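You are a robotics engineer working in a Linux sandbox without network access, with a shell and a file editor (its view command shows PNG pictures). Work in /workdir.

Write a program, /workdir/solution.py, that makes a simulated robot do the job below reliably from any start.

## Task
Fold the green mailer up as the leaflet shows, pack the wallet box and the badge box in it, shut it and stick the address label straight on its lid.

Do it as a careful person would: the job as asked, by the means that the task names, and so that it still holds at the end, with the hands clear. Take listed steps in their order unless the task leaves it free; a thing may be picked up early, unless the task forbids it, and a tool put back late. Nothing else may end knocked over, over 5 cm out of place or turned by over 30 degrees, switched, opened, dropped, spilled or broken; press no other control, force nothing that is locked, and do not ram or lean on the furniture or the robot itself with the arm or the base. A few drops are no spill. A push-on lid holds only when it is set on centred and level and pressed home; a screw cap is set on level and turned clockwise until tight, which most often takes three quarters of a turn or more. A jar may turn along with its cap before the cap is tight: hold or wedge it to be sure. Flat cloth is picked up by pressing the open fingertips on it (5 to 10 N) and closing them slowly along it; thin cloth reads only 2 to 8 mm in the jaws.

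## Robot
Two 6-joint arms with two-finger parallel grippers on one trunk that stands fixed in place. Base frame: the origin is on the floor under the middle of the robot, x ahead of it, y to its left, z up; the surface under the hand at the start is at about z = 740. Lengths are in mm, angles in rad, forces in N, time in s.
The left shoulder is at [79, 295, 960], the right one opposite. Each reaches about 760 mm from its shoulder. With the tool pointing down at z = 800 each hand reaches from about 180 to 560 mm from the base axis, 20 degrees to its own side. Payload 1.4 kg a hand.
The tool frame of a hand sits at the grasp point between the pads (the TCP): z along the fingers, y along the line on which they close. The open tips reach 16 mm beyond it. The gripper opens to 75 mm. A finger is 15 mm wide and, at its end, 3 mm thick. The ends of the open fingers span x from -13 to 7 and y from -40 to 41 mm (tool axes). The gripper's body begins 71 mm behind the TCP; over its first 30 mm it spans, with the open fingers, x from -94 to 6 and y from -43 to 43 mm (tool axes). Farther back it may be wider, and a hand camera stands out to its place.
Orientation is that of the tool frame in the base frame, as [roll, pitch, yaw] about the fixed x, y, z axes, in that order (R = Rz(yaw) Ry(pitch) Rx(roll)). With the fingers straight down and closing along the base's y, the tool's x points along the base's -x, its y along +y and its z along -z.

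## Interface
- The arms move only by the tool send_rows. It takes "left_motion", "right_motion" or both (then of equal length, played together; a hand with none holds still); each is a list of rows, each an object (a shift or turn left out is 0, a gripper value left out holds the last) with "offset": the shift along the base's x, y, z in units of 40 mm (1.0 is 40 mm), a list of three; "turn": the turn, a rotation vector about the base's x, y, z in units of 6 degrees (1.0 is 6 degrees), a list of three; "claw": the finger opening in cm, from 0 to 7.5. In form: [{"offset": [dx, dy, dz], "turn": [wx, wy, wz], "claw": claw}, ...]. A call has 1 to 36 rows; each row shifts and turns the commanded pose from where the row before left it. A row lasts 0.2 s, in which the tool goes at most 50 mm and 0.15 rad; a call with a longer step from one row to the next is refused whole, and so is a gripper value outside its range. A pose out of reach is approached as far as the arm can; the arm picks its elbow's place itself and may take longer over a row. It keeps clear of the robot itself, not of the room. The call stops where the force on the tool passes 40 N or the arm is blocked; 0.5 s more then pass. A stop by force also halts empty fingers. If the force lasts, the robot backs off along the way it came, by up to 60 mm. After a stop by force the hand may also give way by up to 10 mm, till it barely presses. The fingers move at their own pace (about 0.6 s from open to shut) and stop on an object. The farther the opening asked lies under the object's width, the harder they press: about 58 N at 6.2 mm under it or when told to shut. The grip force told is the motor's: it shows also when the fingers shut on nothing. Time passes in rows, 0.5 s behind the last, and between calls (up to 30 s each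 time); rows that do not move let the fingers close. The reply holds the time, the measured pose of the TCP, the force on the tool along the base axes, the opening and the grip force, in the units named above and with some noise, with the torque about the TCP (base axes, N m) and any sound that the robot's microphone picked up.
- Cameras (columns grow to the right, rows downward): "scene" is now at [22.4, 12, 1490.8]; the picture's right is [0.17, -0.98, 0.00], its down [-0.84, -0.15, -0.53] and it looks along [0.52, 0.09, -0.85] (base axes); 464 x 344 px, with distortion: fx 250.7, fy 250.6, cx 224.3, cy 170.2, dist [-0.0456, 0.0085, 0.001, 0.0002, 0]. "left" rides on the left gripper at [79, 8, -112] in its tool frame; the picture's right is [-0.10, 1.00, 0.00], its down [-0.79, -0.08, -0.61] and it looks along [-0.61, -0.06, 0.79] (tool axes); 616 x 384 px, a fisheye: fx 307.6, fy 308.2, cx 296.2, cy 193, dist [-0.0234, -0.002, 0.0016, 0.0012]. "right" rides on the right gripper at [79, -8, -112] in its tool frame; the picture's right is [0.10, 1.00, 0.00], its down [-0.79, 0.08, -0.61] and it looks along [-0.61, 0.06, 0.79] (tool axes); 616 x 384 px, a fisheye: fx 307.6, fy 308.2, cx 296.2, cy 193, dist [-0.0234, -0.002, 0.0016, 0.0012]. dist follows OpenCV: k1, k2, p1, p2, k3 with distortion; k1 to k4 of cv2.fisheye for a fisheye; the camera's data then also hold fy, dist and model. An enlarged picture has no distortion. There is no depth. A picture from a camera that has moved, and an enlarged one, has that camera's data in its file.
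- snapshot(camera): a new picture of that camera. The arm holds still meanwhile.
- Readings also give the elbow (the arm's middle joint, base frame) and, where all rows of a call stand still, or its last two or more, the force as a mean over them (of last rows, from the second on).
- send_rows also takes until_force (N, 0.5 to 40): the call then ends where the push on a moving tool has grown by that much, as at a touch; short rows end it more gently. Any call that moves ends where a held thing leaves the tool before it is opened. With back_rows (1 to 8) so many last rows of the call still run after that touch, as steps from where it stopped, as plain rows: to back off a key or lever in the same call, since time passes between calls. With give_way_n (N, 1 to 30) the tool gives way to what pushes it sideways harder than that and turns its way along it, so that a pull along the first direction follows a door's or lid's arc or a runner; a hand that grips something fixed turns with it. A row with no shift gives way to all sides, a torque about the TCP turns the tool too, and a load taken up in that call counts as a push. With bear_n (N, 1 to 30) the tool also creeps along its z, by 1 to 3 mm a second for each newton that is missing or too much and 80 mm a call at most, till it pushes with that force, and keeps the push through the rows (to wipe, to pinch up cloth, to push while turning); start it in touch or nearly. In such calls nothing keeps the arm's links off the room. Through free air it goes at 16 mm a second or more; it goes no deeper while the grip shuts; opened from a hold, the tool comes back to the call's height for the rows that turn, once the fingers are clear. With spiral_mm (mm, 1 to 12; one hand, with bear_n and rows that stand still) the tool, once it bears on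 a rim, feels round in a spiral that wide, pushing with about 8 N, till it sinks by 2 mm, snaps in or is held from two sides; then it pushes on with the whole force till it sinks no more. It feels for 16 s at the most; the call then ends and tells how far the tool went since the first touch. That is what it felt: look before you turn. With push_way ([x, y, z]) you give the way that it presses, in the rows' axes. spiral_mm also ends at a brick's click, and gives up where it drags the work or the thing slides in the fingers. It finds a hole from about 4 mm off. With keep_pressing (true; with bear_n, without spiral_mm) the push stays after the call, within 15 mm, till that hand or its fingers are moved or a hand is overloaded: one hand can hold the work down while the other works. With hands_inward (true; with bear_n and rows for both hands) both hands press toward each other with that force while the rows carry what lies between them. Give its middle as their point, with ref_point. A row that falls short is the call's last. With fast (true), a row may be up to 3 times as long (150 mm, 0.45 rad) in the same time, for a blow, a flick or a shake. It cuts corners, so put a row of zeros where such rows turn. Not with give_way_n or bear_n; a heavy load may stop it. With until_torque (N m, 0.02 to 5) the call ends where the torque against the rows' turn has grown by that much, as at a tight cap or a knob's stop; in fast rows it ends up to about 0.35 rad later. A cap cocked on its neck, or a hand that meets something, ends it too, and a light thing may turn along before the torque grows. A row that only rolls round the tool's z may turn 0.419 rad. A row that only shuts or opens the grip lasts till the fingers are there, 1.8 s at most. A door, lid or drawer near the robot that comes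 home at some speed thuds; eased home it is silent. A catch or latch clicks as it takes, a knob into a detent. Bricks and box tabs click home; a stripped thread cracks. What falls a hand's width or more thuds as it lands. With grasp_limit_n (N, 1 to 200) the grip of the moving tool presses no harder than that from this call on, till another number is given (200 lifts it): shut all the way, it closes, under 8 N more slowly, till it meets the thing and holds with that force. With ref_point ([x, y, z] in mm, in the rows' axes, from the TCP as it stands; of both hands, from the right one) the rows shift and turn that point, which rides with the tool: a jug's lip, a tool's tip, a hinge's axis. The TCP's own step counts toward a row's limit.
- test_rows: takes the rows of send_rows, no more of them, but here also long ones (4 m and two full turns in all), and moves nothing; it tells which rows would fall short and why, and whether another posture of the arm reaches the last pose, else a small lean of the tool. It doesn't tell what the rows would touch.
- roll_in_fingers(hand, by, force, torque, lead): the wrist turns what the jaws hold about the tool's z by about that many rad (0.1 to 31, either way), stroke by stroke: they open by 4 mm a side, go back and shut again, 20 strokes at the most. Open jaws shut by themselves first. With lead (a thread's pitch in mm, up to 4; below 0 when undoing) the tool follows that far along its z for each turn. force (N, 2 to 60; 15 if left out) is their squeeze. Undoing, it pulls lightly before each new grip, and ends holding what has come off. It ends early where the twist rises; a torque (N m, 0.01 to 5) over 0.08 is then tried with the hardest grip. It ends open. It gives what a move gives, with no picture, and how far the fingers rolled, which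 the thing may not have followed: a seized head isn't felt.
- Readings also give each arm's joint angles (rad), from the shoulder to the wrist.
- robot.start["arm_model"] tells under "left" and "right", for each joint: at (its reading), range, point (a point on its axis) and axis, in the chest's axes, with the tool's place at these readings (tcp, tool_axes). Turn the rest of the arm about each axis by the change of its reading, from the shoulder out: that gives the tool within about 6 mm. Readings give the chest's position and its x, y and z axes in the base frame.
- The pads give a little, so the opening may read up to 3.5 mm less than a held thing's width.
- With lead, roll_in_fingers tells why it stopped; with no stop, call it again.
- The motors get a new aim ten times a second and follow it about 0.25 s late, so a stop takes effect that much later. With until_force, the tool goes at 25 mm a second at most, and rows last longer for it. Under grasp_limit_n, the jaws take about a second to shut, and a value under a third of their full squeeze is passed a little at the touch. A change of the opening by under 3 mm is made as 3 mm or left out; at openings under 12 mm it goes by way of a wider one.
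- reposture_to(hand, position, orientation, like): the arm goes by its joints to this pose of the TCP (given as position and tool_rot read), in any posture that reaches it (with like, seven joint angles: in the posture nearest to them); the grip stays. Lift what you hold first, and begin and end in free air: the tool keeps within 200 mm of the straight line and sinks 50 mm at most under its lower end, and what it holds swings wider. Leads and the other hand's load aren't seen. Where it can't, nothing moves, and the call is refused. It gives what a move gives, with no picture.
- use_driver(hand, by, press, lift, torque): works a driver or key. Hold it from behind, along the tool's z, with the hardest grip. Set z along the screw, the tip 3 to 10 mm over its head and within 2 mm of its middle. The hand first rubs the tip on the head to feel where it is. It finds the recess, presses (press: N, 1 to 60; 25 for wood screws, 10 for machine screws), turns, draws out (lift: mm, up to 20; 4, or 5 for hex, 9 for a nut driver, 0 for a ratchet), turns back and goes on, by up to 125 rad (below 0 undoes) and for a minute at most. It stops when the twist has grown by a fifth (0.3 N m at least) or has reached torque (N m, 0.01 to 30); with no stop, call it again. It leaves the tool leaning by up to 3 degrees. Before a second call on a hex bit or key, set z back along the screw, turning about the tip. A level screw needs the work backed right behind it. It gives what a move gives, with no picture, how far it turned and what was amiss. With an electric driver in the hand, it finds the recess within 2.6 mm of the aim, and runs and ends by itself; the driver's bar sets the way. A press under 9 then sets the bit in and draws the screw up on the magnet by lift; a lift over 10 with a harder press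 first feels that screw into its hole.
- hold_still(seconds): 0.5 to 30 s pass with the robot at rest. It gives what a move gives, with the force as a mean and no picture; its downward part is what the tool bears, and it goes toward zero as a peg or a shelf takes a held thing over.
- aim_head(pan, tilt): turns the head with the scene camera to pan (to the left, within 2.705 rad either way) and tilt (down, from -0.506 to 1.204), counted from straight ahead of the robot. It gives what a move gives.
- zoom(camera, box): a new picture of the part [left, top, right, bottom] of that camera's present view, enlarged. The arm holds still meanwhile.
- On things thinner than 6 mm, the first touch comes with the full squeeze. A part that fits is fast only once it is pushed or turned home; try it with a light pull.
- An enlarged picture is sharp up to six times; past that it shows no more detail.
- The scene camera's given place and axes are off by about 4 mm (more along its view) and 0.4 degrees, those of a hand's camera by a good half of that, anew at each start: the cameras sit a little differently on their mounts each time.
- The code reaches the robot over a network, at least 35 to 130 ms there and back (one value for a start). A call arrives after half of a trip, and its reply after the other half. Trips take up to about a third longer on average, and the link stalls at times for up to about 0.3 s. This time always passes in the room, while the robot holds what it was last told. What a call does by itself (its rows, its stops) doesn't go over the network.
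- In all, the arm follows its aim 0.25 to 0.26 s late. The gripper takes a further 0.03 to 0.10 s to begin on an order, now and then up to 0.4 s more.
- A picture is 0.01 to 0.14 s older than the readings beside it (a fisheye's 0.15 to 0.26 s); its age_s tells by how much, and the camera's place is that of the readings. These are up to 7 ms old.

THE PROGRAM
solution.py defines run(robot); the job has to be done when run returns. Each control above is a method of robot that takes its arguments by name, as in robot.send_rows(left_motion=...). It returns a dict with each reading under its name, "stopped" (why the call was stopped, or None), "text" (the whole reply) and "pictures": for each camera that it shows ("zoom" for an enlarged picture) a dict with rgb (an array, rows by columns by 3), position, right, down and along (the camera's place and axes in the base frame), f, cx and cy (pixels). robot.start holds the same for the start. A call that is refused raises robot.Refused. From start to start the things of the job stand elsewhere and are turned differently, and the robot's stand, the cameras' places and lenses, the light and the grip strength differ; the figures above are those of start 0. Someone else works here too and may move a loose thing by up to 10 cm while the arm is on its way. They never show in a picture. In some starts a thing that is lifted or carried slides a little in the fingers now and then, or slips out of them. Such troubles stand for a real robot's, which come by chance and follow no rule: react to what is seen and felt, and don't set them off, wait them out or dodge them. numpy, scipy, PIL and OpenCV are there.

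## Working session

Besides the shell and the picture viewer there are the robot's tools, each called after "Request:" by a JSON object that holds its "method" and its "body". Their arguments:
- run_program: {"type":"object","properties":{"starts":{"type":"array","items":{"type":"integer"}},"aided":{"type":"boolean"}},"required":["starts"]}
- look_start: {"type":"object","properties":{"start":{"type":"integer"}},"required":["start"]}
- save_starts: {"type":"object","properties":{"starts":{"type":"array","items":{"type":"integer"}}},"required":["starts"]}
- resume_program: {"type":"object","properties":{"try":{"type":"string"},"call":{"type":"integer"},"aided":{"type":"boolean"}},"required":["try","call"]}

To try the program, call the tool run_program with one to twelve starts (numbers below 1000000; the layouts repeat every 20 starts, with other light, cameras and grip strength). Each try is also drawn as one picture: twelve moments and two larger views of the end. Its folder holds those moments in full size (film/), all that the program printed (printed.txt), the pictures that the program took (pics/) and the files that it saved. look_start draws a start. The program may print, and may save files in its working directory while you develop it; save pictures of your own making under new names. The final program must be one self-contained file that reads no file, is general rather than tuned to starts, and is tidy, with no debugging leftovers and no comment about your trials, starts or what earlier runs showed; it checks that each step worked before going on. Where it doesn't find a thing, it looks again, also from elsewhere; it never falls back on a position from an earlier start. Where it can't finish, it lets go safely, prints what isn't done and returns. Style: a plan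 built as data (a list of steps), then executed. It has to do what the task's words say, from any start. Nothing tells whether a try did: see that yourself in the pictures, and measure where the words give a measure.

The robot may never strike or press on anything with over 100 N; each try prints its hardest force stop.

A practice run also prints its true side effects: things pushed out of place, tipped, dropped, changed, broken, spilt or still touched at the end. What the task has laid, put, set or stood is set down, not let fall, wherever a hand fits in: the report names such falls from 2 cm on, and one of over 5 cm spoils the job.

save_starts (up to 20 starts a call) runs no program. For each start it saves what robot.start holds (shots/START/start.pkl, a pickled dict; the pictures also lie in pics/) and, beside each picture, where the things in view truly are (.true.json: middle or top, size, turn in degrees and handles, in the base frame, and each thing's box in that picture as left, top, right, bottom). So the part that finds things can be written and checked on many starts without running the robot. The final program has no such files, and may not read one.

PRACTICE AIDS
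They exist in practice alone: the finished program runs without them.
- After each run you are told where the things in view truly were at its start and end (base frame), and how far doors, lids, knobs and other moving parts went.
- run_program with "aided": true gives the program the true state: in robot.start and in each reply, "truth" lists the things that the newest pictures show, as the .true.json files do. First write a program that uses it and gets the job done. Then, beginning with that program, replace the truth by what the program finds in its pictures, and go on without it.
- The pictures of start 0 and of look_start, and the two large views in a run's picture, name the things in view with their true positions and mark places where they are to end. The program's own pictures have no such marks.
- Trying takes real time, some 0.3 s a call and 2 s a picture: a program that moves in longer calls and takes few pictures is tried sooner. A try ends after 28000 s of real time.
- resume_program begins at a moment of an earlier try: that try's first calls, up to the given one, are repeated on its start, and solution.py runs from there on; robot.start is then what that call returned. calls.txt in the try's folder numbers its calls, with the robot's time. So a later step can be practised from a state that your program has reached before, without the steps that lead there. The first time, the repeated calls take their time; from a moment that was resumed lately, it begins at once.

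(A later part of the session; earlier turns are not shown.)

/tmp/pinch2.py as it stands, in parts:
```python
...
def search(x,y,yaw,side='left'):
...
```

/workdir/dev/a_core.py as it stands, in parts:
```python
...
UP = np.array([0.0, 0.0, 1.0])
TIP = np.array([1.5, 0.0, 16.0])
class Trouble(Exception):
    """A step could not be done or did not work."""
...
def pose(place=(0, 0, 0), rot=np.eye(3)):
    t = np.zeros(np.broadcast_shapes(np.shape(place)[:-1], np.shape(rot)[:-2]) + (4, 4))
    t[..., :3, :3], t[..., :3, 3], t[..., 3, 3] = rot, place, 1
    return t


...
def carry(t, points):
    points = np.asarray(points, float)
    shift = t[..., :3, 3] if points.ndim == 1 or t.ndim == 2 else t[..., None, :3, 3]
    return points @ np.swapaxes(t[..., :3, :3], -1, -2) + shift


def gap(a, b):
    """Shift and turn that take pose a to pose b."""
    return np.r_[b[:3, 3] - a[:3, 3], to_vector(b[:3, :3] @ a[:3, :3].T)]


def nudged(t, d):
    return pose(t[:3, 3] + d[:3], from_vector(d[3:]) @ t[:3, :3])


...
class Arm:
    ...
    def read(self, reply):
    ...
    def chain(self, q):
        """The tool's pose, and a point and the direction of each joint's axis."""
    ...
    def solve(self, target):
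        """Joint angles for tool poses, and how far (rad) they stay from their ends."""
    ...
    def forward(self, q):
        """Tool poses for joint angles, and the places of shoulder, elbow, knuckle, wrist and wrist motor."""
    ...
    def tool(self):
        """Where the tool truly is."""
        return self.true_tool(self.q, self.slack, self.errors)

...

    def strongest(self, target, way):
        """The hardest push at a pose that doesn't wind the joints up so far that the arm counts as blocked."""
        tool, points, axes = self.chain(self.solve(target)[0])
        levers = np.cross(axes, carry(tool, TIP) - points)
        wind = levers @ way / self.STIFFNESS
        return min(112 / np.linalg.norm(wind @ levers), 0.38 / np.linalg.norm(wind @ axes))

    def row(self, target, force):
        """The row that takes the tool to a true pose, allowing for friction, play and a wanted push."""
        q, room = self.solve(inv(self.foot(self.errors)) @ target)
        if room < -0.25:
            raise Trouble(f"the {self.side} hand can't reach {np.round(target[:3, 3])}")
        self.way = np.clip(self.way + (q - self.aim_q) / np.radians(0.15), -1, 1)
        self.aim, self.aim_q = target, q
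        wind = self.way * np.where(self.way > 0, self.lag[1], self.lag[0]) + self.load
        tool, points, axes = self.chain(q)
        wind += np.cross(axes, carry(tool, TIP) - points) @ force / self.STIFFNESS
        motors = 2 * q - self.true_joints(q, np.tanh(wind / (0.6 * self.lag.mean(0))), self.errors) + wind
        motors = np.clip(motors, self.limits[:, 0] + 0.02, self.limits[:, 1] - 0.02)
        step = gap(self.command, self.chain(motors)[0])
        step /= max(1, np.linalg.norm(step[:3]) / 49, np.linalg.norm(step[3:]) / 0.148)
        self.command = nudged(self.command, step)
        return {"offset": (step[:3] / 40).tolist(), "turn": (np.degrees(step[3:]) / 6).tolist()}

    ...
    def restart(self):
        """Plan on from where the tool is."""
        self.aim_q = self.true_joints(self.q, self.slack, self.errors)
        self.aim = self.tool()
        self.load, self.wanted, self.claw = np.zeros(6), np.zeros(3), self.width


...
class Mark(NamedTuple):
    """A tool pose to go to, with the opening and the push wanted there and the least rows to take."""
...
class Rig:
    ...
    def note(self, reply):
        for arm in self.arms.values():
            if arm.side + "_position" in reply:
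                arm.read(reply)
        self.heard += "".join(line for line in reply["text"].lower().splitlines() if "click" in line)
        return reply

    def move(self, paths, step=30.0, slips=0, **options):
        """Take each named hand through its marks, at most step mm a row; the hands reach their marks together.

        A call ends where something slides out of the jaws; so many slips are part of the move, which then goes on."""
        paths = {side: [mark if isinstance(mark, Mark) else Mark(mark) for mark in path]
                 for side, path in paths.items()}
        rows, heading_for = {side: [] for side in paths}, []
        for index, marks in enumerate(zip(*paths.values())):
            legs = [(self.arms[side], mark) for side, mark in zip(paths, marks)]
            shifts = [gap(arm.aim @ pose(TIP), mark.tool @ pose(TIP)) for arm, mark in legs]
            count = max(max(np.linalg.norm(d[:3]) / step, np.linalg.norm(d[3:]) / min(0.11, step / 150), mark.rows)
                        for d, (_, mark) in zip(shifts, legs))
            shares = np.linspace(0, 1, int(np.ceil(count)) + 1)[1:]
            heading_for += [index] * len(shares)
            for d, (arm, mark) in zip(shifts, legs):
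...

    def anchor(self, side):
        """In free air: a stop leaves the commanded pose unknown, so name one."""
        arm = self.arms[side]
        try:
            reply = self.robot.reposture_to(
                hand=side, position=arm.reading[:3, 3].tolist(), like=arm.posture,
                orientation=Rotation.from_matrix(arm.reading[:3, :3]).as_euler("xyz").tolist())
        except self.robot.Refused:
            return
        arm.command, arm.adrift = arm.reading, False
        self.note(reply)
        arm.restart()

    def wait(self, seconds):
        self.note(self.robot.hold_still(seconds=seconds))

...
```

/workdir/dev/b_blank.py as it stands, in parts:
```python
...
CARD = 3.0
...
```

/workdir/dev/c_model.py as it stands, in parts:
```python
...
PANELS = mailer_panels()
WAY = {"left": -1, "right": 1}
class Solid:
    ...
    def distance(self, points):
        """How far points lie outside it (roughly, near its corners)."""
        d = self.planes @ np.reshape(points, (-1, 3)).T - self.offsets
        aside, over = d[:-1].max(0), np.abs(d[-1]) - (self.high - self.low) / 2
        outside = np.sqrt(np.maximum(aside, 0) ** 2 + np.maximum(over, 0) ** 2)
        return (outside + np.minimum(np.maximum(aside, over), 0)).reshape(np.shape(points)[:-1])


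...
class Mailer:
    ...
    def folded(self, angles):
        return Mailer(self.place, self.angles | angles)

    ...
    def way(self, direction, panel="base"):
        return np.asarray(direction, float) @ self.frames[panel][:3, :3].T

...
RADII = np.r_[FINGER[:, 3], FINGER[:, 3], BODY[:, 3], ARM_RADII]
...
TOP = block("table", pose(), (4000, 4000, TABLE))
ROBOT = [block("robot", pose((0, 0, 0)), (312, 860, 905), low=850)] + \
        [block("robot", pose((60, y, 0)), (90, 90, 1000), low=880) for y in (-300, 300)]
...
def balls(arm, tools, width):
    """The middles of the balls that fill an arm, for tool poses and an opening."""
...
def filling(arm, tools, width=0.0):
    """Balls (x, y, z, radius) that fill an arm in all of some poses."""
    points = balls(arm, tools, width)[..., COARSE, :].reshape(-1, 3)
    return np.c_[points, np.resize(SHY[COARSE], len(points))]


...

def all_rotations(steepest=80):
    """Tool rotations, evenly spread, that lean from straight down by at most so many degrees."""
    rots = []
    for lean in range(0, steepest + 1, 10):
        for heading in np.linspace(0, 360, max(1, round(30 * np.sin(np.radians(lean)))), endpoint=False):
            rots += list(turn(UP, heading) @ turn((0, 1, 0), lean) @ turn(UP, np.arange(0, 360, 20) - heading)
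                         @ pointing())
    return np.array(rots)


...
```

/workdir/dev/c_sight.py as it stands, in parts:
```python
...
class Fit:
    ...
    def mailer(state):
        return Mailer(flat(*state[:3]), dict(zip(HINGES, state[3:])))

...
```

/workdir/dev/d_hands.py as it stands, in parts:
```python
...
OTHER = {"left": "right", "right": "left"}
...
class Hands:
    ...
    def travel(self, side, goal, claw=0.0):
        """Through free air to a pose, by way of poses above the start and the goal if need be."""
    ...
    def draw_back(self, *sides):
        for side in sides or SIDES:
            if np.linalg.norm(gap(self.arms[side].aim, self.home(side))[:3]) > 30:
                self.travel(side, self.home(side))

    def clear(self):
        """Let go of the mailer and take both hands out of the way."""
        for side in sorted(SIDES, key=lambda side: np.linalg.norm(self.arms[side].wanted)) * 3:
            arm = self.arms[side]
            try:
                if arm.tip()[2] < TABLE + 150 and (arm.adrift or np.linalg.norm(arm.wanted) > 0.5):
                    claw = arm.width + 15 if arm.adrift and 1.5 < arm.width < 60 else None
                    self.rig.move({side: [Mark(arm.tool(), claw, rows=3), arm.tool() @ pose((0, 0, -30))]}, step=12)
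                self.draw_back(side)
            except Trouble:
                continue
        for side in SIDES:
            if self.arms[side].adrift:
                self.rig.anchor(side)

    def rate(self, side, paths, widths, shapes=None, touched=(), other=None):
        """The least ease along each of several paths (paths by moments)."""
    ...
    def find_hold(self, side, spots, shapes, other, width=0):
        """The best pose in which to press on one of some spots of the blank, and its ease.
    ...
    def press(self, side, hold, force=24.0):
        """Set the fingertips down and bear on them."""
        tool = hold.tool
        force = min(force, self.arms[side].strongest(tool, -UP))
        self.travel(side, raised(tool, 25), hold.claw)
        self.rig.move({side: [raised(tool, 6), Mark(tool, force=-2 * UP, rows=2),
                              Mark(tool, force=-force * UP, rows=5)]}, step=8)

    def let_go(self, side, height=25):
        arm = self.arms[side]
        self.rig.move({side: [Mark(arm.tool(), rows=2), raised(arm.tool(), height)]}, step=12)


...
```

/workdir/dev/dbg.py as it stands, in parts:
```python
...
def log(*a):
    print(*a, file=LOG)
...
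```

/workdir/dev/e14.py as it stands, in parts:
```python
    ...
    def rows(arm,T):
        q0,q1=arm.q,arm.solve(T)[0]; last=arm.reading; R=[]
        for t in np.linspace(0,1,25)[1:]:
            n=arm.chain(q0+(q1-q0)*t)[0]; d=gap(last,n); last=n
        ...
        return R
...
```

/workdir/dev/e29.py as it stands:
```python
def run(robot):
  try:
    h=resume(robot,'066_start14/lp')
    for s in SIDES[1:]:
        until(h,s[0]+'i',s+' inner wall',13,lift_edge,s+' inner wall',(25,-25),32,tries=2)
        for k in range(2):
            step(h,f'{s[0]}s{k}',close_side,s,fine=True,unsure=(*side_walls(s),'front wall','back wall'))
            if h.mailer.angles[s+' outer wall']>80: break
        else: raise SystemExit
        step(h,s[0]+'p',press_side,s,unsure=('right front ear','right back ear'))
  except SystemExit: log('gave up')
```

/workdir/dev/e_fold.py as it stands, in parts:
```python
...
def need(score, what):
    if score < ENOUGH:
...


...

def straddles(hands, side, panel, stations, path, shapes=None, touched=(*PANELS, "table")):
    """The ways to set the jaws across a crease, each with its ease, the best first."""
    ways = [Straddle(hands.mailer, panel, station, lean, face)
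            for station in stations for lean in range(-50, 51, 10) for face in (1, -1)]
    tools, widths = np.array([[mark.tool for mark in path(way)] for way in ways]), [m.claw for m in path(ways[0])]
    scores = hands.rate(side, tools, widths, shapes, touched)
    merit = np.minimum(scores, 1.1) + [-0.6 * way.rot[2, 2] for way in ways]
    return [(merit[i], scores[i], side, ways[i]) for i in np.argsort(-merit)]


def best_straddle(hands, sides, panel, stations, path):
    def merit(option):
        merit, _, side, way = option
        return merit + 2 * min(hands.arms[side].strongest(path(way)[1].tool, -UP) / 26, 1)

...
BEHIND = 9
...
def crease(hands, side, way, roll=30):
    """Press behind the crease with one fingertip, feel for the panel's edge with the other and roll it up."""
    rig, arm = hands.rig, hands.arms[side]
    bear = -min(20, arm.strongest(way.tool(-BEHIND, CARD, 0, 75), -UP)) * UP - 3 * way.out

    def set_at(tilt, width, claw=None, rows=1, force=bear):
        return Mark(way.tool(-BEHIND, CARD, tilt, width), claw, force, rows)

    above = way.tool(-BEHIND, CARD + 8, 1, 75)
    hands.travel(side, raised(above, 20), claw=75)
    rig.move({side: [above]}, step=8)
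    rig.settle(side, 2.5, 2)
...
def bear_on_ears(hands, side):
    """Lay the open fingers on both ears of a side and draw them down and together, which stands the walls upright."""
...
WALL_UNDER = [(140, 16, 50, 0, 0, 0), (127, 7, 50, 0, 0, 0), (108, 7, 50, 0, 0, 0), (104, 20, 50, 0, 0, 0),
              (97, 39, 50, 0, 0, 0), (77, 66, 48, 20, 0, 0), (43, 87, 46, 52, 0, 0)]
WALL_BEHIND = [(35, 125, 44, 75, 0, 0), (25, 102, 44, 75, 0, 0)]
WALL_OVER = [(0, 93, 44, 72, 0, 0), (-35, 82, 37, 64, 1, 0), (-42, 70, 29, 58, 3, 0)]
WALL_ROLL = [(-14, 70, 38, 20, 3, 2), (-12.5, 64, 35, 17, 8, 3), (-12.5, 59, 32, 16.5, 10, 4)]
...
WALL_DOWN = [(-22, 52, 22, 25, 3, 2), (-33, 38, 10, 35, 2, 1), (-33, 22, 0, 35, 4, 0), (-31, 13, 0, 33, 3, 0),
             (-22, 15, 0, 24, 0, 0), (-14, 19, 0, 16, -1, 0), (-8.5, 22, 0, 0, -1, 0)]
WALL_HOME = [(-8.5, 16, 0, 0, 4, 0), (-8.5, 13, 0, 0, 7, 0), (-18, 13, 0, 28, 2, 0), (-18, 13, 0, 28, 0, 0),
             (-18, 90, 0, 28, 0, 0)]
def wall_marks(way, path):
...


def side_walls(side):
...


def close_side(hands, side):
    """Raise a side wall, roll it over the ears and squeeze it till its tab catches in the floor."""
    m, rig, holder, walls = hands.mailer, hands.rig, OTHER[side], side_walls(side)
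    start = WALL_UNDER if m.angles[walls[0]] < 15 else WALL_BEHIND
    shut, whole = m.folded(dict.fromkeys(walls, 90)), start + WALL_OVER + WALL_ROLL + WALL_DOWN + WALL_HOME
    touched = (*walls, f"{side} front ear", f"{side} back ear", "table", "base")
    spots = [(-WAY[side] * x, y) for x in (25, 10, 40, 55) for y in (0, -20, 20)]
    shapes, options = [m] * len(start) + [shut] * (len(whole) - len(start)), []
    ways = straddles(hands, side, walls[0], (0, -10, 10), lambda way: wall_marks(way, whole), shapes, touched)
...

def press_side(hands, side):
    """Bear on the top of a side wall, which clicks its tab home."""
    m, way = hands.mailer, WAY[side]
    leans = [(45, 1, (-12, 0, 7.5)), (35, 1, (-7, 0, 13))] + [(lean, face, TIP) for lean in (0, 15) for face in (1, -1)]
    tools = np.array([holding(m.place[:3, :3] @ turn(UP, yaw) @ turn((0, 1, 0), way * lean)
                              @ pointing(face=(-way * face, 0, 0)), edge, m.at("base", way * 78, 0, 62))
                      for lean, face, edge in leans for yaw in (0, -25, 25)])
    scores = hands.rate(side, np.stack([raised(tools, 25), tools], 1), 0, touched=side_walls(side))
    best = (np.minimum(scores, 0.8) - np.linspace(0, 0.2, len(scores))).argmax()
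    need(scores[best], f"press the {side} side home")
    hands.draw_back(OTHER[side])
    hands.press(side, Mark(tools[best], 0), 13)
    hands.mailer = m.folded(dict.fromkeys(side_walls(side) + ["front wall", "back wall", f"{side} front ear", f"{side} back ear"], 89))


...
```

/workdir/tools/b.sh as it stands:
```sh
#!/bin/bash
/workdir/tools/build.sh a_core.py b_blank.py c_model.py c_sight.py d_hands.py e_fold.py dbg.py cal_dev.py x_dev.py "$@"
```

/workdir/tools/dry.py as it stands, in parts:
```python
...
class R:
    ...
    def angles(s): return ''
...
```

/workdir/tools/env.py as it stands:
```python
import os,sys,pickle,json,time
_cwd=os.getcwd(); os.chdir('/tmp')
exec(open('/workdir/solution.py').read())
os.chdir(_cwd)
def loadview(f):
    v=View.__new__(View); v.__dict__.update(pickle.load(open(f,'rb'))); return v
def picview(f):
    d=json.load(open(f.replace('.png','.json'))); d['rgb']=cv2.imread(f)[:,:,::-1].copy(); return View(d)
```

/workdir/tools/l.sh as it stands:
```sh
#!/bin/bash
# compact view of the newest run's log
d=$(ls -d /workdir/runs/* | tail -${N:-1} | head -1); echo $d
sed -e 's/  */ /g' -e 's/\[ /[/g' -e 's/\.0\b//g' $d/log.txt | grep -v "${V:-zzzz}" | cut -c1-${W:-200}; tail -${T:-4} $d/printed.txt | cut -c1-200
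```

```bash
cd /workdir && grep -h "!" runs/068_start14/log.txt | cut -c1-500; grep -h "out of reach" runs/0[0-6]*/log.txt | cut -c1-330 | sort | uniq | head -12; python3 tools/dry.py '
h=H(428,9,-97,back_wall=88,front_wall=88,left_outer_wall=90,left_wall_top=90,left_inner_wall=90,left_front_ear=90,left_back_ear=90,right_front_ear=62,right_back_ear=62)
s,w=best_straddle(h,SIDES,"right inner wall",(25,-25),lambda w:crease_path(w,32)); a=h.arms[s]; tool=crease_path(w)[1].tool; print(why(s,tool,75,h.solids(),PANELS))
q=a.solve(tool)[0]; t,p,ax=a.chain(q); wi=np.cross(ax,carry(t,TIP)-p)@(-19.5*UP-3*w.out)/a.STIFFNESS
for k in (0,.8,1): 
  T_,J=a.forward(q+k*wi); print(J.round(), why(s,T_,75,[],PANELS), [ (b.distance(balls(a,T_,75))-RADII)[:-2].min().round() for b in ROBOT],(ROBOT[0].distance(balls(a,T_,75))-RADII)[:-2].argmin()-FINGERS, balls(a,T_,75)[FINGERS+15].round())
'
```

```text
   ! 283 ["right hand out of reach, approached as far as the arm can: row 6 (row 6: the arm would meet the robot's body; short by 10.0 mm and 0.035 rad)"]
   ! 284 ["right hand out of reach, approached as far as the arm can: row 1 (row 1: the arm would meet the robot's body; short by 3.0 mm and 0.017 rad)"]
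   ! 285 ["right hand out of reach, approached as far as the arm can: row 1 (row 1: the arm would meet the robot's body; short by 6.0 mm and 0.017 rad)"]
   ! 286 ["right hand out of reach, approached as far as the arm can: row 1 (row 1: the arm would meet the robot's body; short by 7.0 mm and 0.017 rad)"]
   ! 134 ['left hand out of reach, approached as far as the arm can: row 1 (row 1: the arm would meet the other arm; short by 7.0 mm and 0.0 rad)']
   ! 135 ['left hand out of reach, approached as far as the arm can: row 1 (row 1: the arm would meet the other arm; short by 5.0 mm and 0.017 rad)']
   ! 137 ['left hand out of reach, approached as far as the arm can: row 2 (row 2: the arm would meet the other arm; short by 14.0 mm and 0.052 rad)']
   ! 138 ['left hand out of reach, approached as far as the arm can: row 1 (row 1: the arm would meet the other arm; short by 5.0 mm and 0.017 rad)']
   ! 188 ['left hand out of reach, approached as far as the arm can: row 15 (row 15: the arm would meet the other arm; short by 5.0 mm and 0.052 rad)']
   ! 189 ['left hand out of reach, approached as far as the arm can: row 1 (row 1: the arm would meet the other arm; short by 4.0 mm and 0.017 rad)']
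   ! 239 ['right hand out of reach, approached as far as the arm can: row 3 (row 3: the arm would meet the other arm; short by 20.0 mm and 0.035 rad)']
   ! 283 ["right hand out of reach, approached as far as the arm can: row 6 (row 6: the arm would meet the robot's body; short by 10.0 mm and 0.035 rad)"]
   ! 284 ["right hand out of reach, approached as far as the arm can: row 1 (row 1: the arm would meet the robot's body; short by 3.0 mm and 0.017 rad)"]
   ! 285 ["right hand out of reach, approached as far as the arm can: row 1 (row 1: the arm would meet the robot's body; short by 6.0 mm and 0.017 rad)"]
   ! 286 ["right hand out of reach, approached as far as the arm can: row 1 (row 1: the arm would meet the robot's body; short by 7.0 mm and 0.017 rad)"]
   ! 59 ['right hand out of reach, approached as far as the arm can: row 13 (row 13: the arm would meet the other arm; short by 3.0 mm and 0.0 rad)']
lean40 az-93 table#-20:2.53 J3:2.65
[[  77. -290.  960.]
 [ 169. -236. 1202.]
 [ 262. -182.  974.]
 [ 299. -160.  913.]
 [ 338. -138.  945.]] lean40 az-93 table#-20:2.53 J3:2.65 [np.float64(70.0), np.float64(101.0), np.float64(358.0)] 15 [ 231. -146.  797.]
[[  77. -290.  960.]
 [ 181. -228. 1195.]
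 [ 255. -184.  958.]
 [ 278. -170.  889.]
 [ 322. -144.  909.]] lean26 az-97 table#-43:-17.66 robot#15:2.11 [np.float64(42.0), np.float64(96.0), np.float64(364.0)] 15 [ 183. -165.  792.]
[[  77. -290.  960.]
 [ 183. -226. 1193.]
 [ 252. -185.  954.]
 [ 272. -173.  884.]
 [ 317. -146.  901.]] lean23 az-99 table#-43:-21.85 robot#15:1.88 [np.float64(38.0), np.float64(95.0), np.float64(366.0)] 15 [ 172. -169.  793.]
```

```bash
cd /workdir && cat > dev/e30.py <<'E'
def run(robot):
    log(robot.start['text'][:1200])
    r=robot.hold_still(seconds=1); log(r['right_position'],r['right_contact_force'])
    for k in range(4):
        r=robot.send_rows(right_motion=[{'offset':[0.3,0.1,0.2]}]*2); log(r['stopped'],'reach' in r['text'],r['right_position'],r['right_tool_rot'],r['right_contact_force'])
E
tools/b.sh e30.py
```

```text
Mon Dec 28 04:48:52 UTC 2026
```

Request:
{"method": "resume_program", "body": {"try": "068_start14", "call": 283}}

```text
start 14: the program ran to its end; ended at 838 s after 5 calls; force stops 0; side effects: none; picture: runs/069_start14/film.png
truly, at the start (base frame, mm): green mailer middle [406.0, 57.0, 741.0], turned -88.0 degrees; wallet box middle [450.0, 349.0, 749.0], turned -94.0 degrees; green mailer inside top [410.0, 58.0, 743.0], turned -88.0 degrees; badge box middle [563.0, 351.0, 748.0], turned -160.0 degrees; address label middle [511.0, -311.0, 815.0], turned -75.0 degrees; green mailer right front ear middle [331.0, -48.0, 741.0], turned to -0.0 degrees (shut 90.0, open 0.0); green mailer front wall middle [326.0, 54.0, 741.0], turned to 0.0 degrees (shut 90.0, open 0.0); green mailer right outer wall middle [410.0, -56.0, 741.0], turned to -0.0 degrees (shut 90.0, open 0.0); green mailer right wall top middle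 [412.0, -88.0, 741.0], turned to -0.0 degrees (shut 90.0, open 0.0); green mailer right inner wall middle [413.0, -120.0, 741.0], turned to -0.0 degrees (shut 90.0, open 0.0); green mailer right back ear middle [490.0, -42.0, 741.0], turned to 0.0 degrees (shut 90.0, open 0.0); green mailer left front ear middle [323.0, 157.0, 741.0], turned to -0.0 degrees (shut 90.0, open 0.0); green mailer back wall middle [487.0, 60.0, 741.0], turned to -0.0 degrees (shut 90.0, open 0.0); green mailer left outer wall middle [402.0, 170.0, 741.0], turned to -0.0 degrees (shut 90.0, open 0.0); green mailer left wall top middle [401.0, 203.0, 741.0], turned to -0.0 degrees (shut 90.0, open 0.0); green mailer right lid wing middle [570.0, -30.0, 741.0], turned to 0.0 degrees (shut 90.0, open 0.0)
truly, at the end (base frame, mm): green mailer middle [426.0, 16.0, 742.0], turned -98.0 degrees; wallet box middle [450.0, 349.0, 749.0], turned -94.0 degrees; green mailer inside top [430.0, 16.0, 743.0], turned -98.0 degrees; badge box middle [563.0, 351.0, 748.0], turned -160.0 degrees; address label middle [511.0, -311.0, 815.0], turned -75.0 degrees; green mailer right wall top middle [407.0, -128.0, 742.0], turned to 0.6 degrees (shut 90.0, open 0.0); green mailer right inner wall middle [402.0, -160.0, 742.0], turned to 0.5 degrees (shut 90.0, open 0.0); green mailer right outer wall middle [411.0, -96.0, 741.0], turned to -0.0 degrees (shut 90.0, open 0.0); green mailer right front ear middle [382.0, -69.0, 770.0], turned to 61.5 degrees (shut 90.0, open 0.0); green mailer right back ear middle [446.0, -77.0, 770.0], turned to 63.8 degrees (shut 90.0, open 0.0); green mailer right lid wing middle [468.0, -84.0, 851.0], turned to 0.0 degrees (shut 90.0, open 0.0); green mailer front wall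 middle [374.0, 23.0, 771.0], turned to 88.4 degrees (shut 90.0, open 0.0); green mailer back wall middle [478.0, 9.0, 771.0], turned to 88.4 degrees (shut 90.0, open 0.0); green mailer lid middle [480.0, 9.0, 850.0], turned to 0.0 degrees (shut 90.0, open 0.0); green mailer tuck flap middle [482.0, 9.0, 926.0], turned to 0.1 degrees (shut 90.0, open 0.0); label feeder middle [550.0, -301.0, 777.0], turned -75.0 degrees
truly, parts that move: green mailer right front ear turns from 90 (shut) to 0 (open) degrees: -0 at the start, -0 to 61.5 on the way, 61.5 at the end; green mailer front wall turns from 90 (shut) to 0 (open) degrees: 0 at the start, 0 to 88.4 on the way, 88.4 at the end; green mailer right outer wall turns from 90 (shut) to 0 (open) degrees: -0 at the start, -0.1 to 0.6 on the way, -0 at the end; green mailer right wall top turns from 90 (shut) to 0 (open) degrees: -0 at the start, -0 to 0.6 on the way, 0.6 at the end; green mailer right inner wall turns from 90 (shut) to 0 (open) degrees: -0 at the start, -0 to 0.5 on the way, 0.5 at the end; green mailer right back ear turns from 90 (shut) to 0 (open) degrees: 0 at the start, 0 to 63.8 on the way, 63.8 at the end; green mailer left front ear turns from 90 (shut) to 0 (open) degrees: -0 at the start, -0 to -0 on the way, -0 at the end; green mailer back wall turns from 90 (shut) to 0 (open) degrees: -0 at the start, -0 to 88.4 on the way, 88.4 at the end
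```

```bash
cd /workdir && W=400 tools/l.sh
```

```text
/workdir/runs/069_start14
clock: 832.8
left_position: [288.4, 408.8, 977.8]
left_tool_rot: [-3.14, -0.037, -3.139]
left_contact_force: [1.3, 0.3, -0.2]
left_torque: [0.01, -0.03, 0.01]
left_width: 0
left_finger_force: 44.2
left_joint angles: [-0.374, 0.113, 0, 1.721, 1.342, 1.583, -0.372]
left_elbow: [106.1, 318.1, 1222]
right_position: [364.7, -145.1, 762.8]
right_tool_rot: [3.035, 0.709, 2.906]
right_contact_force: [-2.3, -7.1, 21.1]
right_torque: [0.67, -0.11, 0.08]
right_width: 73.9
right_finger_force: 0.1
right_joint angles: [0.597, 0.394, 0, 2.524, -0.375, 1.99, 0.661]
right_elbow: [160.9, -231.9, 1204]
right hand out of reach, approached as far as the arm can: row 6 (row 6: the arm would meet the robot's body; short by 10 mm and 0.035 rad)
right joints allow a turn about the tool's z of: [1.396, -2.443]
chest position: [-0.4, -0.1, 960]
chest axes: [[1, 0, 0.0003], [0, 1, 0.0001], [-0.0003, -0.0001, 1]]
head pan, tilt: [0.101, 1]
[364.8, -145.1, 762.9] [-4, -5.3, 21.9]
None False [367.2, -144.4, 765.4] [3.086, 0.639, 2.946] [-0.4, -2.1, 9.1]
None False [368.8, -141.5, 766.7] [3.136, 0.557, 3.009] [-0.8, -2.2, 5.6]
None False [376.6, -136.9, 771.6] [-3.128, 0.497, 3.033] [-1.2, -0.5, -0.1]
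None False [401, -128.7, 788.8] [-3.133, 0.499, 3.032] [-1.7, -1.2, 0.8]
```

```bash
cd /workdir
python3 - <<'E'
s=open('/workdir/dev/a_core.py').read()
a=s.index("    def strongest(self"); b=s.index("    def row(self")
s=s[:a]+s[b:]
a=s.index("        rows, heading_for = {side"); b=s.index("    def anchor(")
s=s[:a]+'''        rows, states, heading_for = {side: [] for side in paths}, {side: [] for side in paths}, []
        for index, marks in enumerate(zip(*paths.values())):
            legs = [(self.arms[side], mark) for side, mark in zip(paths, marks)]
            shifts = [gap(arm.aim @ pose(TIP), mark.tool @ pose(TIP)) for arm, mark in legs]
            count = max(max(np.linalg.norm(d[:3]) / step, np.linalg.norm(d[3:]) / min(0.11, step / 150), mark.rows)
                        for d, (_, mark) in zip(shifts, legs))
            shares = np.linspace(0, 1, int(np.ceil(count)) + 1)[1:]
            heading_for += [index] * len(shares)
            for d, (arm, mark) in zip(shifts, legs):
                tip, force, claw = arm.aim @ pose(TIP), arm.wanted, arm.claw
                for share in shares:
                    row = arm.row(nudged(tip, d * share) @ pose(-TIP), force + (mark.force - force) * share)
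                    if mark.claw is not None:
                        arm.claw = claw + (mark.claw - claw) * (share if mark.gradual else 1)
                        row["claw"] = arm.claw / 10
                    rows[arm.side].append(row)
                    states[arm.side].append((arm.command, arm.aim, arm.aim_q, arm.wanted))
        for first in range(0, len(heading_for), 36):
            motions = {side + "_motion": rows[side][first:first + 36] for side in rows}
            reply = self.note(self.robot.send_rows(**motions, **options))
            short = re.search(r"out of reach.*?row (\\d+).*", reply["text"])
            if short and not reply["stopped"]:
                for side in paths:
                    arm = self.arms[side]
                    arm.command, arm.aim, arm.aim_q, arm.wanted = states[side][first + int(short[1]) - 1]
                    arm.adrift = True
                    arm.read(reply)
                raise Trouble("a move went " + short[0])
            if reply["stopped"]:
                holds = {side: Mark(arm.aim, force=arm.wanted, rows=4) for side, arm in self.arms.items()}
                for arm in self.arms.values():
                    arm.command, arm.adrift = arm.reading, True
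                    arm.read(reply)
                    arm.restart()
                slip = re.search(r"row (\\d+).*left the tool", reply["stopped"])
                if not (slip and slips):
                    raise Trouble("a move was " + reply["stopped"])
                rest = {side: path[heading_for[first + int(slip[1]) - 1]:] for side, path in paths.items()}
                count = len(next(iter(rest.values())))
                return self.move({side: [hold] * count for side, hold in holds.items()} | rest, step, slips - 1, **options)

'''+s[b:]
s=s.replace("self.aim, self.aim_q = target, q\n","self.aim, self.aim_q, self.wanted = target, q, force\n")
open('/workdir/dev/a_core.py','w').write(s)
s=open('/workdir/dev/c_model.py').read()
s=s.replace("(312, 860, 905), low=850)","(312, 860, 905))")
s=s.replace("def all_rotations(",'''def strongest(arm, tool):
    """The hardest downward push at a pose: the arm is aimed beyond it, neither too far nor into the robot."""
    q = arm.solve(tool)[0]
    _, points, axes = arm.chain(q)
    levers = np.cross(axes, carry(tool, TIP) - points)
    wind = -levers[:, 2] / arm.STIFFNESS
    forces = np.linspace(0, min(112 / np.linalg.norm(wind @ levers), 0.38 / np.linalg.norm(wind @ axes)), 12)
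    aims = arm.forward(q + forces[:, None] * wind)[0]
    return forces[(ROBOT[0].distance(balls(arm, aims, 0)) - RADII)[:, :-2].min(1) > 8].max(initial=2)


def all_rotations(''')
open('/workdir/dev/c_model.py','w').write(s)
s=open('/workdir/dev/d_hands.py').read()
s=s.replace("self.arms[side].strongest(tool, -UP)","strongest(self.arms[side], tool)")
open('/workdir/dev/d_hands.py','w').write(s)
s=open('/workdir/dev/e_fold.py').read()
s=s.replace("hands.arms[side].strongest(path(way)[1].tool, -UP) / 26","strongest(hands.arms[side], path(way)[1].tool) / 22")
s=s.replace("arm.strongest(way.tool(-BEHIND, CARD, 0, 75), -UP)","strongest(arm, way.tool(-BEHIND, CARD, 0, 75))")
open('/workdir/dev/e_fold.py','w').write(s)
E
tools/b.sh e29.py
python3 tools/dry.py '
L=dict(back_wall=88,front_wall=88,left_outer_wall=90,left_wall_top=90,left_inner_wall=90,left_front_ear=90,left_back_ear=90,right_front_ear=75,right_back_ear=75,right_inner_wall=15)
for P in [(428,9,-97),(400,0,-90),(400,40,-80)]:
  h=H(*P,**L); side="right"; m=h.mailer; walls=side_walls(side); start=WALL_UNDER
  shut, whole = m.folded(dict.fromkeys(walls, 90)), start + WALL_OVER + WALL_ROLL+WALL_DOWN + WALL_HOME
  touched = (*walls, f"{side} front ear", f"{side} back ear", "table", "base"); shapes=[m]*len(start)+[shut]*(len(whole)-len(start))
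  ways=straddles(h, side, walls[0], (0, -10, 10,-20), lambda way: wall_marks(way, whole), shapes, touched)
  print(P,[round(w[1],2) for w in ways[:5]])
  w=max(ways,key=lambda w:w[1])[3]; print(carry(inv(m.place),w.foot).round(), (m.place[:3,:3].T@w.rot).round(1)[:,[0,2]].T)
  if P[0]==428:
    for mk,sh,x in zip(wall_marks(w,whole),shapes,whole): print(x,why(side,mk.tool,mk.claw,h.solids(sh),touched))
  print(T(close_side,h,"right"))
'
```

```text
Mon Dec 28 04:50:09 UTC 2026
(428, 9, -97) [np.float64(1.02), np.float64(1.06), np.float64(0.96), np.float64(0.87), np.float64(0.72)]
[83.  0.  0.] [[-0.  -0.9 -0.5]
 [-0.   0.5 -0.9]]
(140, 16, 50, 0, 0, 0) lean56 az-44 table#0:2.32 J3:2.57
(127, 7, 50, 0, 0, 0) lean56 az-44 table#0:1.57 J3:2.57
(108, 7, 50, 0, 0, 0) lean56 az-44 table#0:1.57 J3:2.54
(104, 20, 50, 0, 0, 0) lean56 az-44 J3:2.49 table#0:2.65
(97, 39, 50, 0, 0, 0) lean56 az-44 J3:2.44 robot#15:4.08
(77, 66, 48, 20, 0, 0) lean55 az-45 J3:2.49 robot#15:4.19
(43, 87, 46, 52, 0, 0) lean53 az-46 J3:2.63 robot#15:4.34
(0, 93, 44, 72, 0, 0) lean51 az-47 J3:2.90 right wing#-32:3.42
(-35, 82, 37, 64, 1, 0) lean46 az-51 right wing#7:2.00 lid#-28:2.96
(-42, 70, 29, 58, 3, 0) lean41 az-57 right wing#7:1.75 lid#8:1.97
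(-14, 70, 38, 20, 3, 2) lean47 az-50 right wing#7:2.08 J3:3.43
(-12.5, 64, 35, 17, 8, 3) lean45 az-52 right wing#7:1.94 lid#8:3.43
(-12.5, 59, 32, 16.5, 10, 4) lean43 az-54 right wing#7:1.80 lid#8:3.02
(-22, 52, 22, 25, 3, 2) lean37 az-64 right wing#7:1.54 lid#8:1.57
(-33, 38, 10, 35, 2, 1) lean31 az-80 lid#8:1.13 right wing#7:1.13
(-33, 22, 0, 35, 4, 0) lean30 az-97 right wing#6:1.08 lid#7:1.08
(-31, 13, 0, 33, 3, 0) lean30 az-97 right wing#6:1.06 lid#7:1.06
(-22, 15, 0, 24, 0, 0) lean30 az-97 right wing#6:1.06 lid#8:1.06
(-14, 19, 0, 16, -1, 0) lean30 az-97 right wing#6:1.07 lid#8:1.07
(-8.5, 22, 0, 0, -1, 0) lean30 az-97 right wing#6:1.08 lid#8:1.08
(-8.5, 16, 0, 0, 4, 0) lean30 az-97 right wing#6:1.07 lid#8:1.07
(-8.5, 13, 0, 0, 7, 0) lean30 az-97 right wing#6:1.06 lid#8:1.06
(-18, 13, 0, 28, 2, 0) lean30 az-97 right wing#6:1.06 lid#8:1.06
(-18, 13, 0, 28, 0, 0) lean30 az-97 right wing#6:1.06 lid#8:1.06
(-18, 90, 0, 28, 0, 0) lean30 az-97 flap#8:1.28 lid#-28:2.87
-0.0
(400, 0, -90) [np.float64(1.02), np.float64(1.06), np.float64(0.96), np.float64(0.87), np.float64(0.72)]
[83.  0.  0.] [[ 0.  -0.9 -0.5]
 [ 0.   0.5 -0.9]]
0.24
(400, 40, -80) [np.float64(1.02), np.float64(1.06), np.float64(0.96), np.float64(0.87), np.float64(0.72)]
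[83.  0.  0.] [[-0.  -0.9 -0.5]
 [ 0.   0.5 -0.9]]
-0.03
```

```bash
cd /workdir && python3 - <<'E'
s=open('/workdir/dev/e_fold.py').read()
a=s.index("def close_side("); b=s.index("def press_side(")
s=s[:a]+'''def clamp_path(way, tilt=10):
    return [Mark(way.tool(x, z, -tilt, width), width) for x, z, width in ((-24, 90, 36), (-24, 32, 36), (-11, 32, 10))]


def clamp_side(hands, side, other=None):
    """Take a closed side wall between the jaws and bear down on it."""
    _, score, _, way = straddles(hands, side, f"{side} outer wall", (0, -10, 10), clamp_path, None, side_walls(side), other)[0]
    need(score, f"take hold of the {side} side")
    above, astride, shut = clamp_path(way)
    hands.travel(side, above.tool, above.claw)
    hands.rig.move({side: [astride, Mark(shut.tool, 0, rows=6), Mark(shut.tool, force=-5 * UP, rows=3)]}, step=12, grasp_limit_n=30)


def close_side(hands, side):
    """Raise a side wall, roll it over the ears and squeeze it till its tab catches in the floor."""
    m, rig, holder, walls = hands.mailer, hands.rig, OTHER[side], side_walls(side)
    start = WALL_UNDER if m.angles[walls[0]] < 15 else WALL_BEHIND
    shut, whole = m.folded(dict.fromkeys(walls, 90)), start + WALL_OVER + WALL_ROLL + WALL_DOWN + WALL_HOME
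    touched = (*walls, f"{side} front ear", f"{side} back ear", "table", "base")
    spots = [(-WAY[side] * x, y) for x in (25, 10, 40, 55) for y in (0, -20, 20)]
    shapes, options = [m] * len(start) + [shut] * (len(whole) - len(start)), []
    second = m.angles[f"{holder} outer wall"] > 80
    for _, score, _, way in straddles(hands, side, walls[0], (0, -10, 10), lambda way: wall_marks(way, whole), shapes, touched)[:6]:
        filled = np.vstack([filling(hands.arms[side], *mark[:2]) for mark in wall_marks(way, whole[len(start) - 1:])])
        hold, room = (None, 1) if second else hands.find_hold(holder, spots, [m], filled)
        options.append((min(score, room, 0.9), -len(options), way, hold, filled))
        if options[-1][0] >= 0.9:
            break
    score, _, way, hold, filled = max(options, key=lambda option: option[:2])
    need(score, f"close the {side} side")
    first, *rest = wall_marks(way, start + WALL_OVER)
    hands.draw_back(side)
    if second:
        clamp_side(hands, holder, filled)
    else:
        hands.press(holder, hold)
    hands.travel(side, first.tool, first.claw)
    rig.move({side: rest}, step=8, slips=3, grasp_limit_n=25)
    if not second:
        hands.mailer = m.folded(dict(zip(walls, (90, 40, 45))))
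        hands.let_go(holder)
        bear_on_ears(hands, holder)
    rig.move({side: wall_marks(way, WALL_ROLL)}, step=5, slips=3)
    hands.mailer = hands.mailer.folded(dict.fromkeys(walls, 90))
    rig.wait(4)
    rig.move({side: wall_marks(way, WALL_DOWN)}, step=5, slips=3, grasp_limit_n=45)
    rig.wait(5)
    rig.move({side: wall_marks(way, WALL_HOME)}, step=10, slips=3)


'''+s[b:]
s=s.replace('touched=(*PANELS, "table")):','touched=(*PANELS, "table"), other=None):').replace("scores = hands.rate(side, tools, widths, shapes, touched)\n    merit","scores = hands.rate(side, tools, widths, shapes, touched, other)\n    merit")
open('/workdir/dev/e_fold.py','w').write(s)
s=open('/workdir/dev/d_hands.py').read()
s=s.replace("claw = arm.width + 15 if arm.adrift and 1.5 < arm.width < 60 else None","claw = arm.width + 15 if 1.5 < arm.width < 60 and (arm.adrift or not arm.claw) else None")
s=s.replace("arm.tool() @ pose((0, 0, -30))]}, step=12)","arm.tool() @ pose((0, 0, -45))]}, step=12)")
open('/workdir/dev/d_hands.py','w').write(s)
E
tools/b.sh e29.py
python3 tools/dry.py '
L=dict(back_wall=88,front_wall=88,left_outer_wall=90,left_wall_top=90,left_inner_wall=90,left_front_ear=90,left_back_ear=90,right_front_ear=62,right_back_ear=62)
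for P in [(428,9,-97),(400,0,-90),(400,40,-80)]:
  h=H(*P,**L); T(close_side,h,"right"); print(NEEDS)
  h=H(*P,**L); s,w=best_straddle(h,SIDES,"right inner wall",(25,-25),lambda w:crease_path(w,32)); print(s,NEEDS[-1],strongest(h.arms[s],crease_path(w)[1].tool),why(s,crease_path(w)[1].tool,75,[]))
'
```

```text
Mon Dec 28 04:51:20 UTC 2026
[('close the right side', 0.9), ('take hold of the left side', 0.49)]
right ('get under the right inner wall', 0.44) 28.968395631061597 lean20 az-89 table#-20:2.98 robot#15:3.99
[('close the right side', 0.9), ('take hold of the left side', 0.46)]
left ('get under the right inner wall', 1.23) 16.549751726475062 lean40 az-86 J4:1.36 robot#15:2.29
[('close the right side', 0.9), ('take hold of the left side', 0.64)]
left ('get under the right inner wall', 1.23) 17.715176953421626 lean40 az-76 J4:1.39 table#-20:2.53
```

Request:
{"method": "resume_program", "body": {"try": "066_start14", "call": 278, "aided": true}}

```text
start 14: the program ran to its end; ended at 1016 s after 85 calls; force stops 0; side effects: none; picture: runs/070_start14/film.png
truly, at the start (base frame, mm): green mailer middle [406.0, 57.0, 741.0], turned -88.0 degrees; wallet box middle [450.0, 349.0, 749.0], turned -94.0 degrees; green mailer inside top [410.0, 58.0, 743.0], turned -88.0 degrees; badge box middle [563.0, 351.0, 748.0], turned -160.0 degrees; address label middle [511.0, -311.0, 815.0], turned -75.0 degrees; green mailer right front ear middle [331.0, -48.0, 741.0], turned to -0.0 degrees (shut 90.0, open 0.0); green mailer front wall middle [326.0, 54.0, 741.0], turned to 0.0 degrees (shut 90.0, open 0.0); green mailer right outer wall middle [410.0, -56.0, 741.0], turned to -0.0 degrees (shut 90.0, open 0.0); green mailer right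 wall top middle [412.0, -88.0, 741.0], turned to -0.0 degrees (shut 90.0, open 0.0); green mailer right inner wall middle [413.0, -120.0, 741.0], turned to -0.0 degrees (shut 90.0, open 0.0); green mailer right back ear middle [490.0, -42.0, 741.0], turned to 0.0 degrees (shut 90.0, open 0.0); green mailer left front ear middle [323.0, 157.0, 741.0], turned to -0.0 degrees (shut 90.0, open 0.0); green mailer back wall middle [487.0, 60.0, 741.0], turned to -0.0 degrees (shut 90.0, open 0.0); green mailer left outer wall middle [402.0, 170.0, 741.0], turned to -0.0 degrees (shut 90.0, open 0.0); green mailer left wall top middle [401.0, 203.0, 741.0], turned to -0.0 degrees (shut 90.0, open 0.0); green mailer right lid wing middle [570.0, -30.0, 741.0], turned to 0.0 degrees (shut 90.0, open 0.0)
truly, at the end (base frame, mm): green mailer middle [423.0, 17.0, 741.0], turned -91.0 degrees; wallet box middle [450.0, 349.0, 749.0], turned -94.0 degrees; green mailer inside top [427.0, 17.0, 743.0], turned -91.0 degrees; badge box middle [563.0, 351.0, 748.0], turned -160.0 degrees; address label middle [511.0, -311.0, 815.0], turned -75.0 degrees; label feeder middle [550.0, -301.0, 777.0], turned -75.0 degrees; green mailer right inner wall middle [420.0, -99.0, 817.0], turned to 36.0 degrees (shut 90.0, open 0.0); green mailer right wall top middle [420.0, -109.0, 787.0], turned to 29.5 degrees (shut 90.0, open 0.0); green mailer left lid wing middle [479.0, 109.0, 851.0], turned to 2.8 degrees (shut 90.0, open 0.0); green mailer left wall top middle [425.0, 97.0, 800.0], turned to 91.4 degrees (shut 90.0, open 0.0); green mailer right lid wing middle [476.0, -78.0, 851.0], turned to -0.3 degrees (shut 90.0, open 0.0); green mailer left outer wall middle [425.0, 101.0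, 771.0], turned to 89.5 degrees (shut 90.0, open 0.0); green mailer right outer wall middle [421.0, -87.0, 763.0], turned to 45.4 degrees (shut 90.0, open 0.0); green mailer left inner wall middle [425.0, 93.0, 772.0], turned to 87.9 degrees (shut 90.0, open 0.0); green mailer right front ear middle [391.0, -65.0, 770.0], turned to 83.9 degrees (shut 90.0, open 0.0); green mailer left back ear middle [454.0, 97.0, 770.0], turned to 89.4 degrees (shut 90.0, open 0.0)
truly, parts that move: green mailer right front ear turns from 90 (shut) to 0 (open) degrees: -0 at the start, -0 to 95 on the way, 83.9 at the end; green mailer front wall turns from 90 (shut) to 0 (open) degrees: 0 at the start, 0 to 88.9 on the way, 88.2 at the end; green mailer right outer wall turns from 90 (shut) to 0 (open) degrees: -0 at the start, -0.2 to 83.7 on the way, 45.4 at the end; green mailer right wall top turns from 90 (shut) to 0 (open) degrees: -0 at the start, -0.4 to 87.5 on the way, 29.5 at the end; green mailer right inner wall turns from 90 (shut) to 0 (open) degrees: -0 at the start, -4.5 to 67.1 on the way, 36 at the end; green mailer right back ear turns from 90 (shut) to 0 (open) degrees: 0 at the start, 0 to 88.5 on the way, 83.9 at the end; green mailer left front ear turns from 90 (shut) to 0 (open) degrees: -0 at the start, -0 to -0 on the way, -0 at the end; green mailer back wall turns from 90 (shut) to 0 (open) degrees: -0 at the start, -0 to 88.5 on the way, 88.2 at the end
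```

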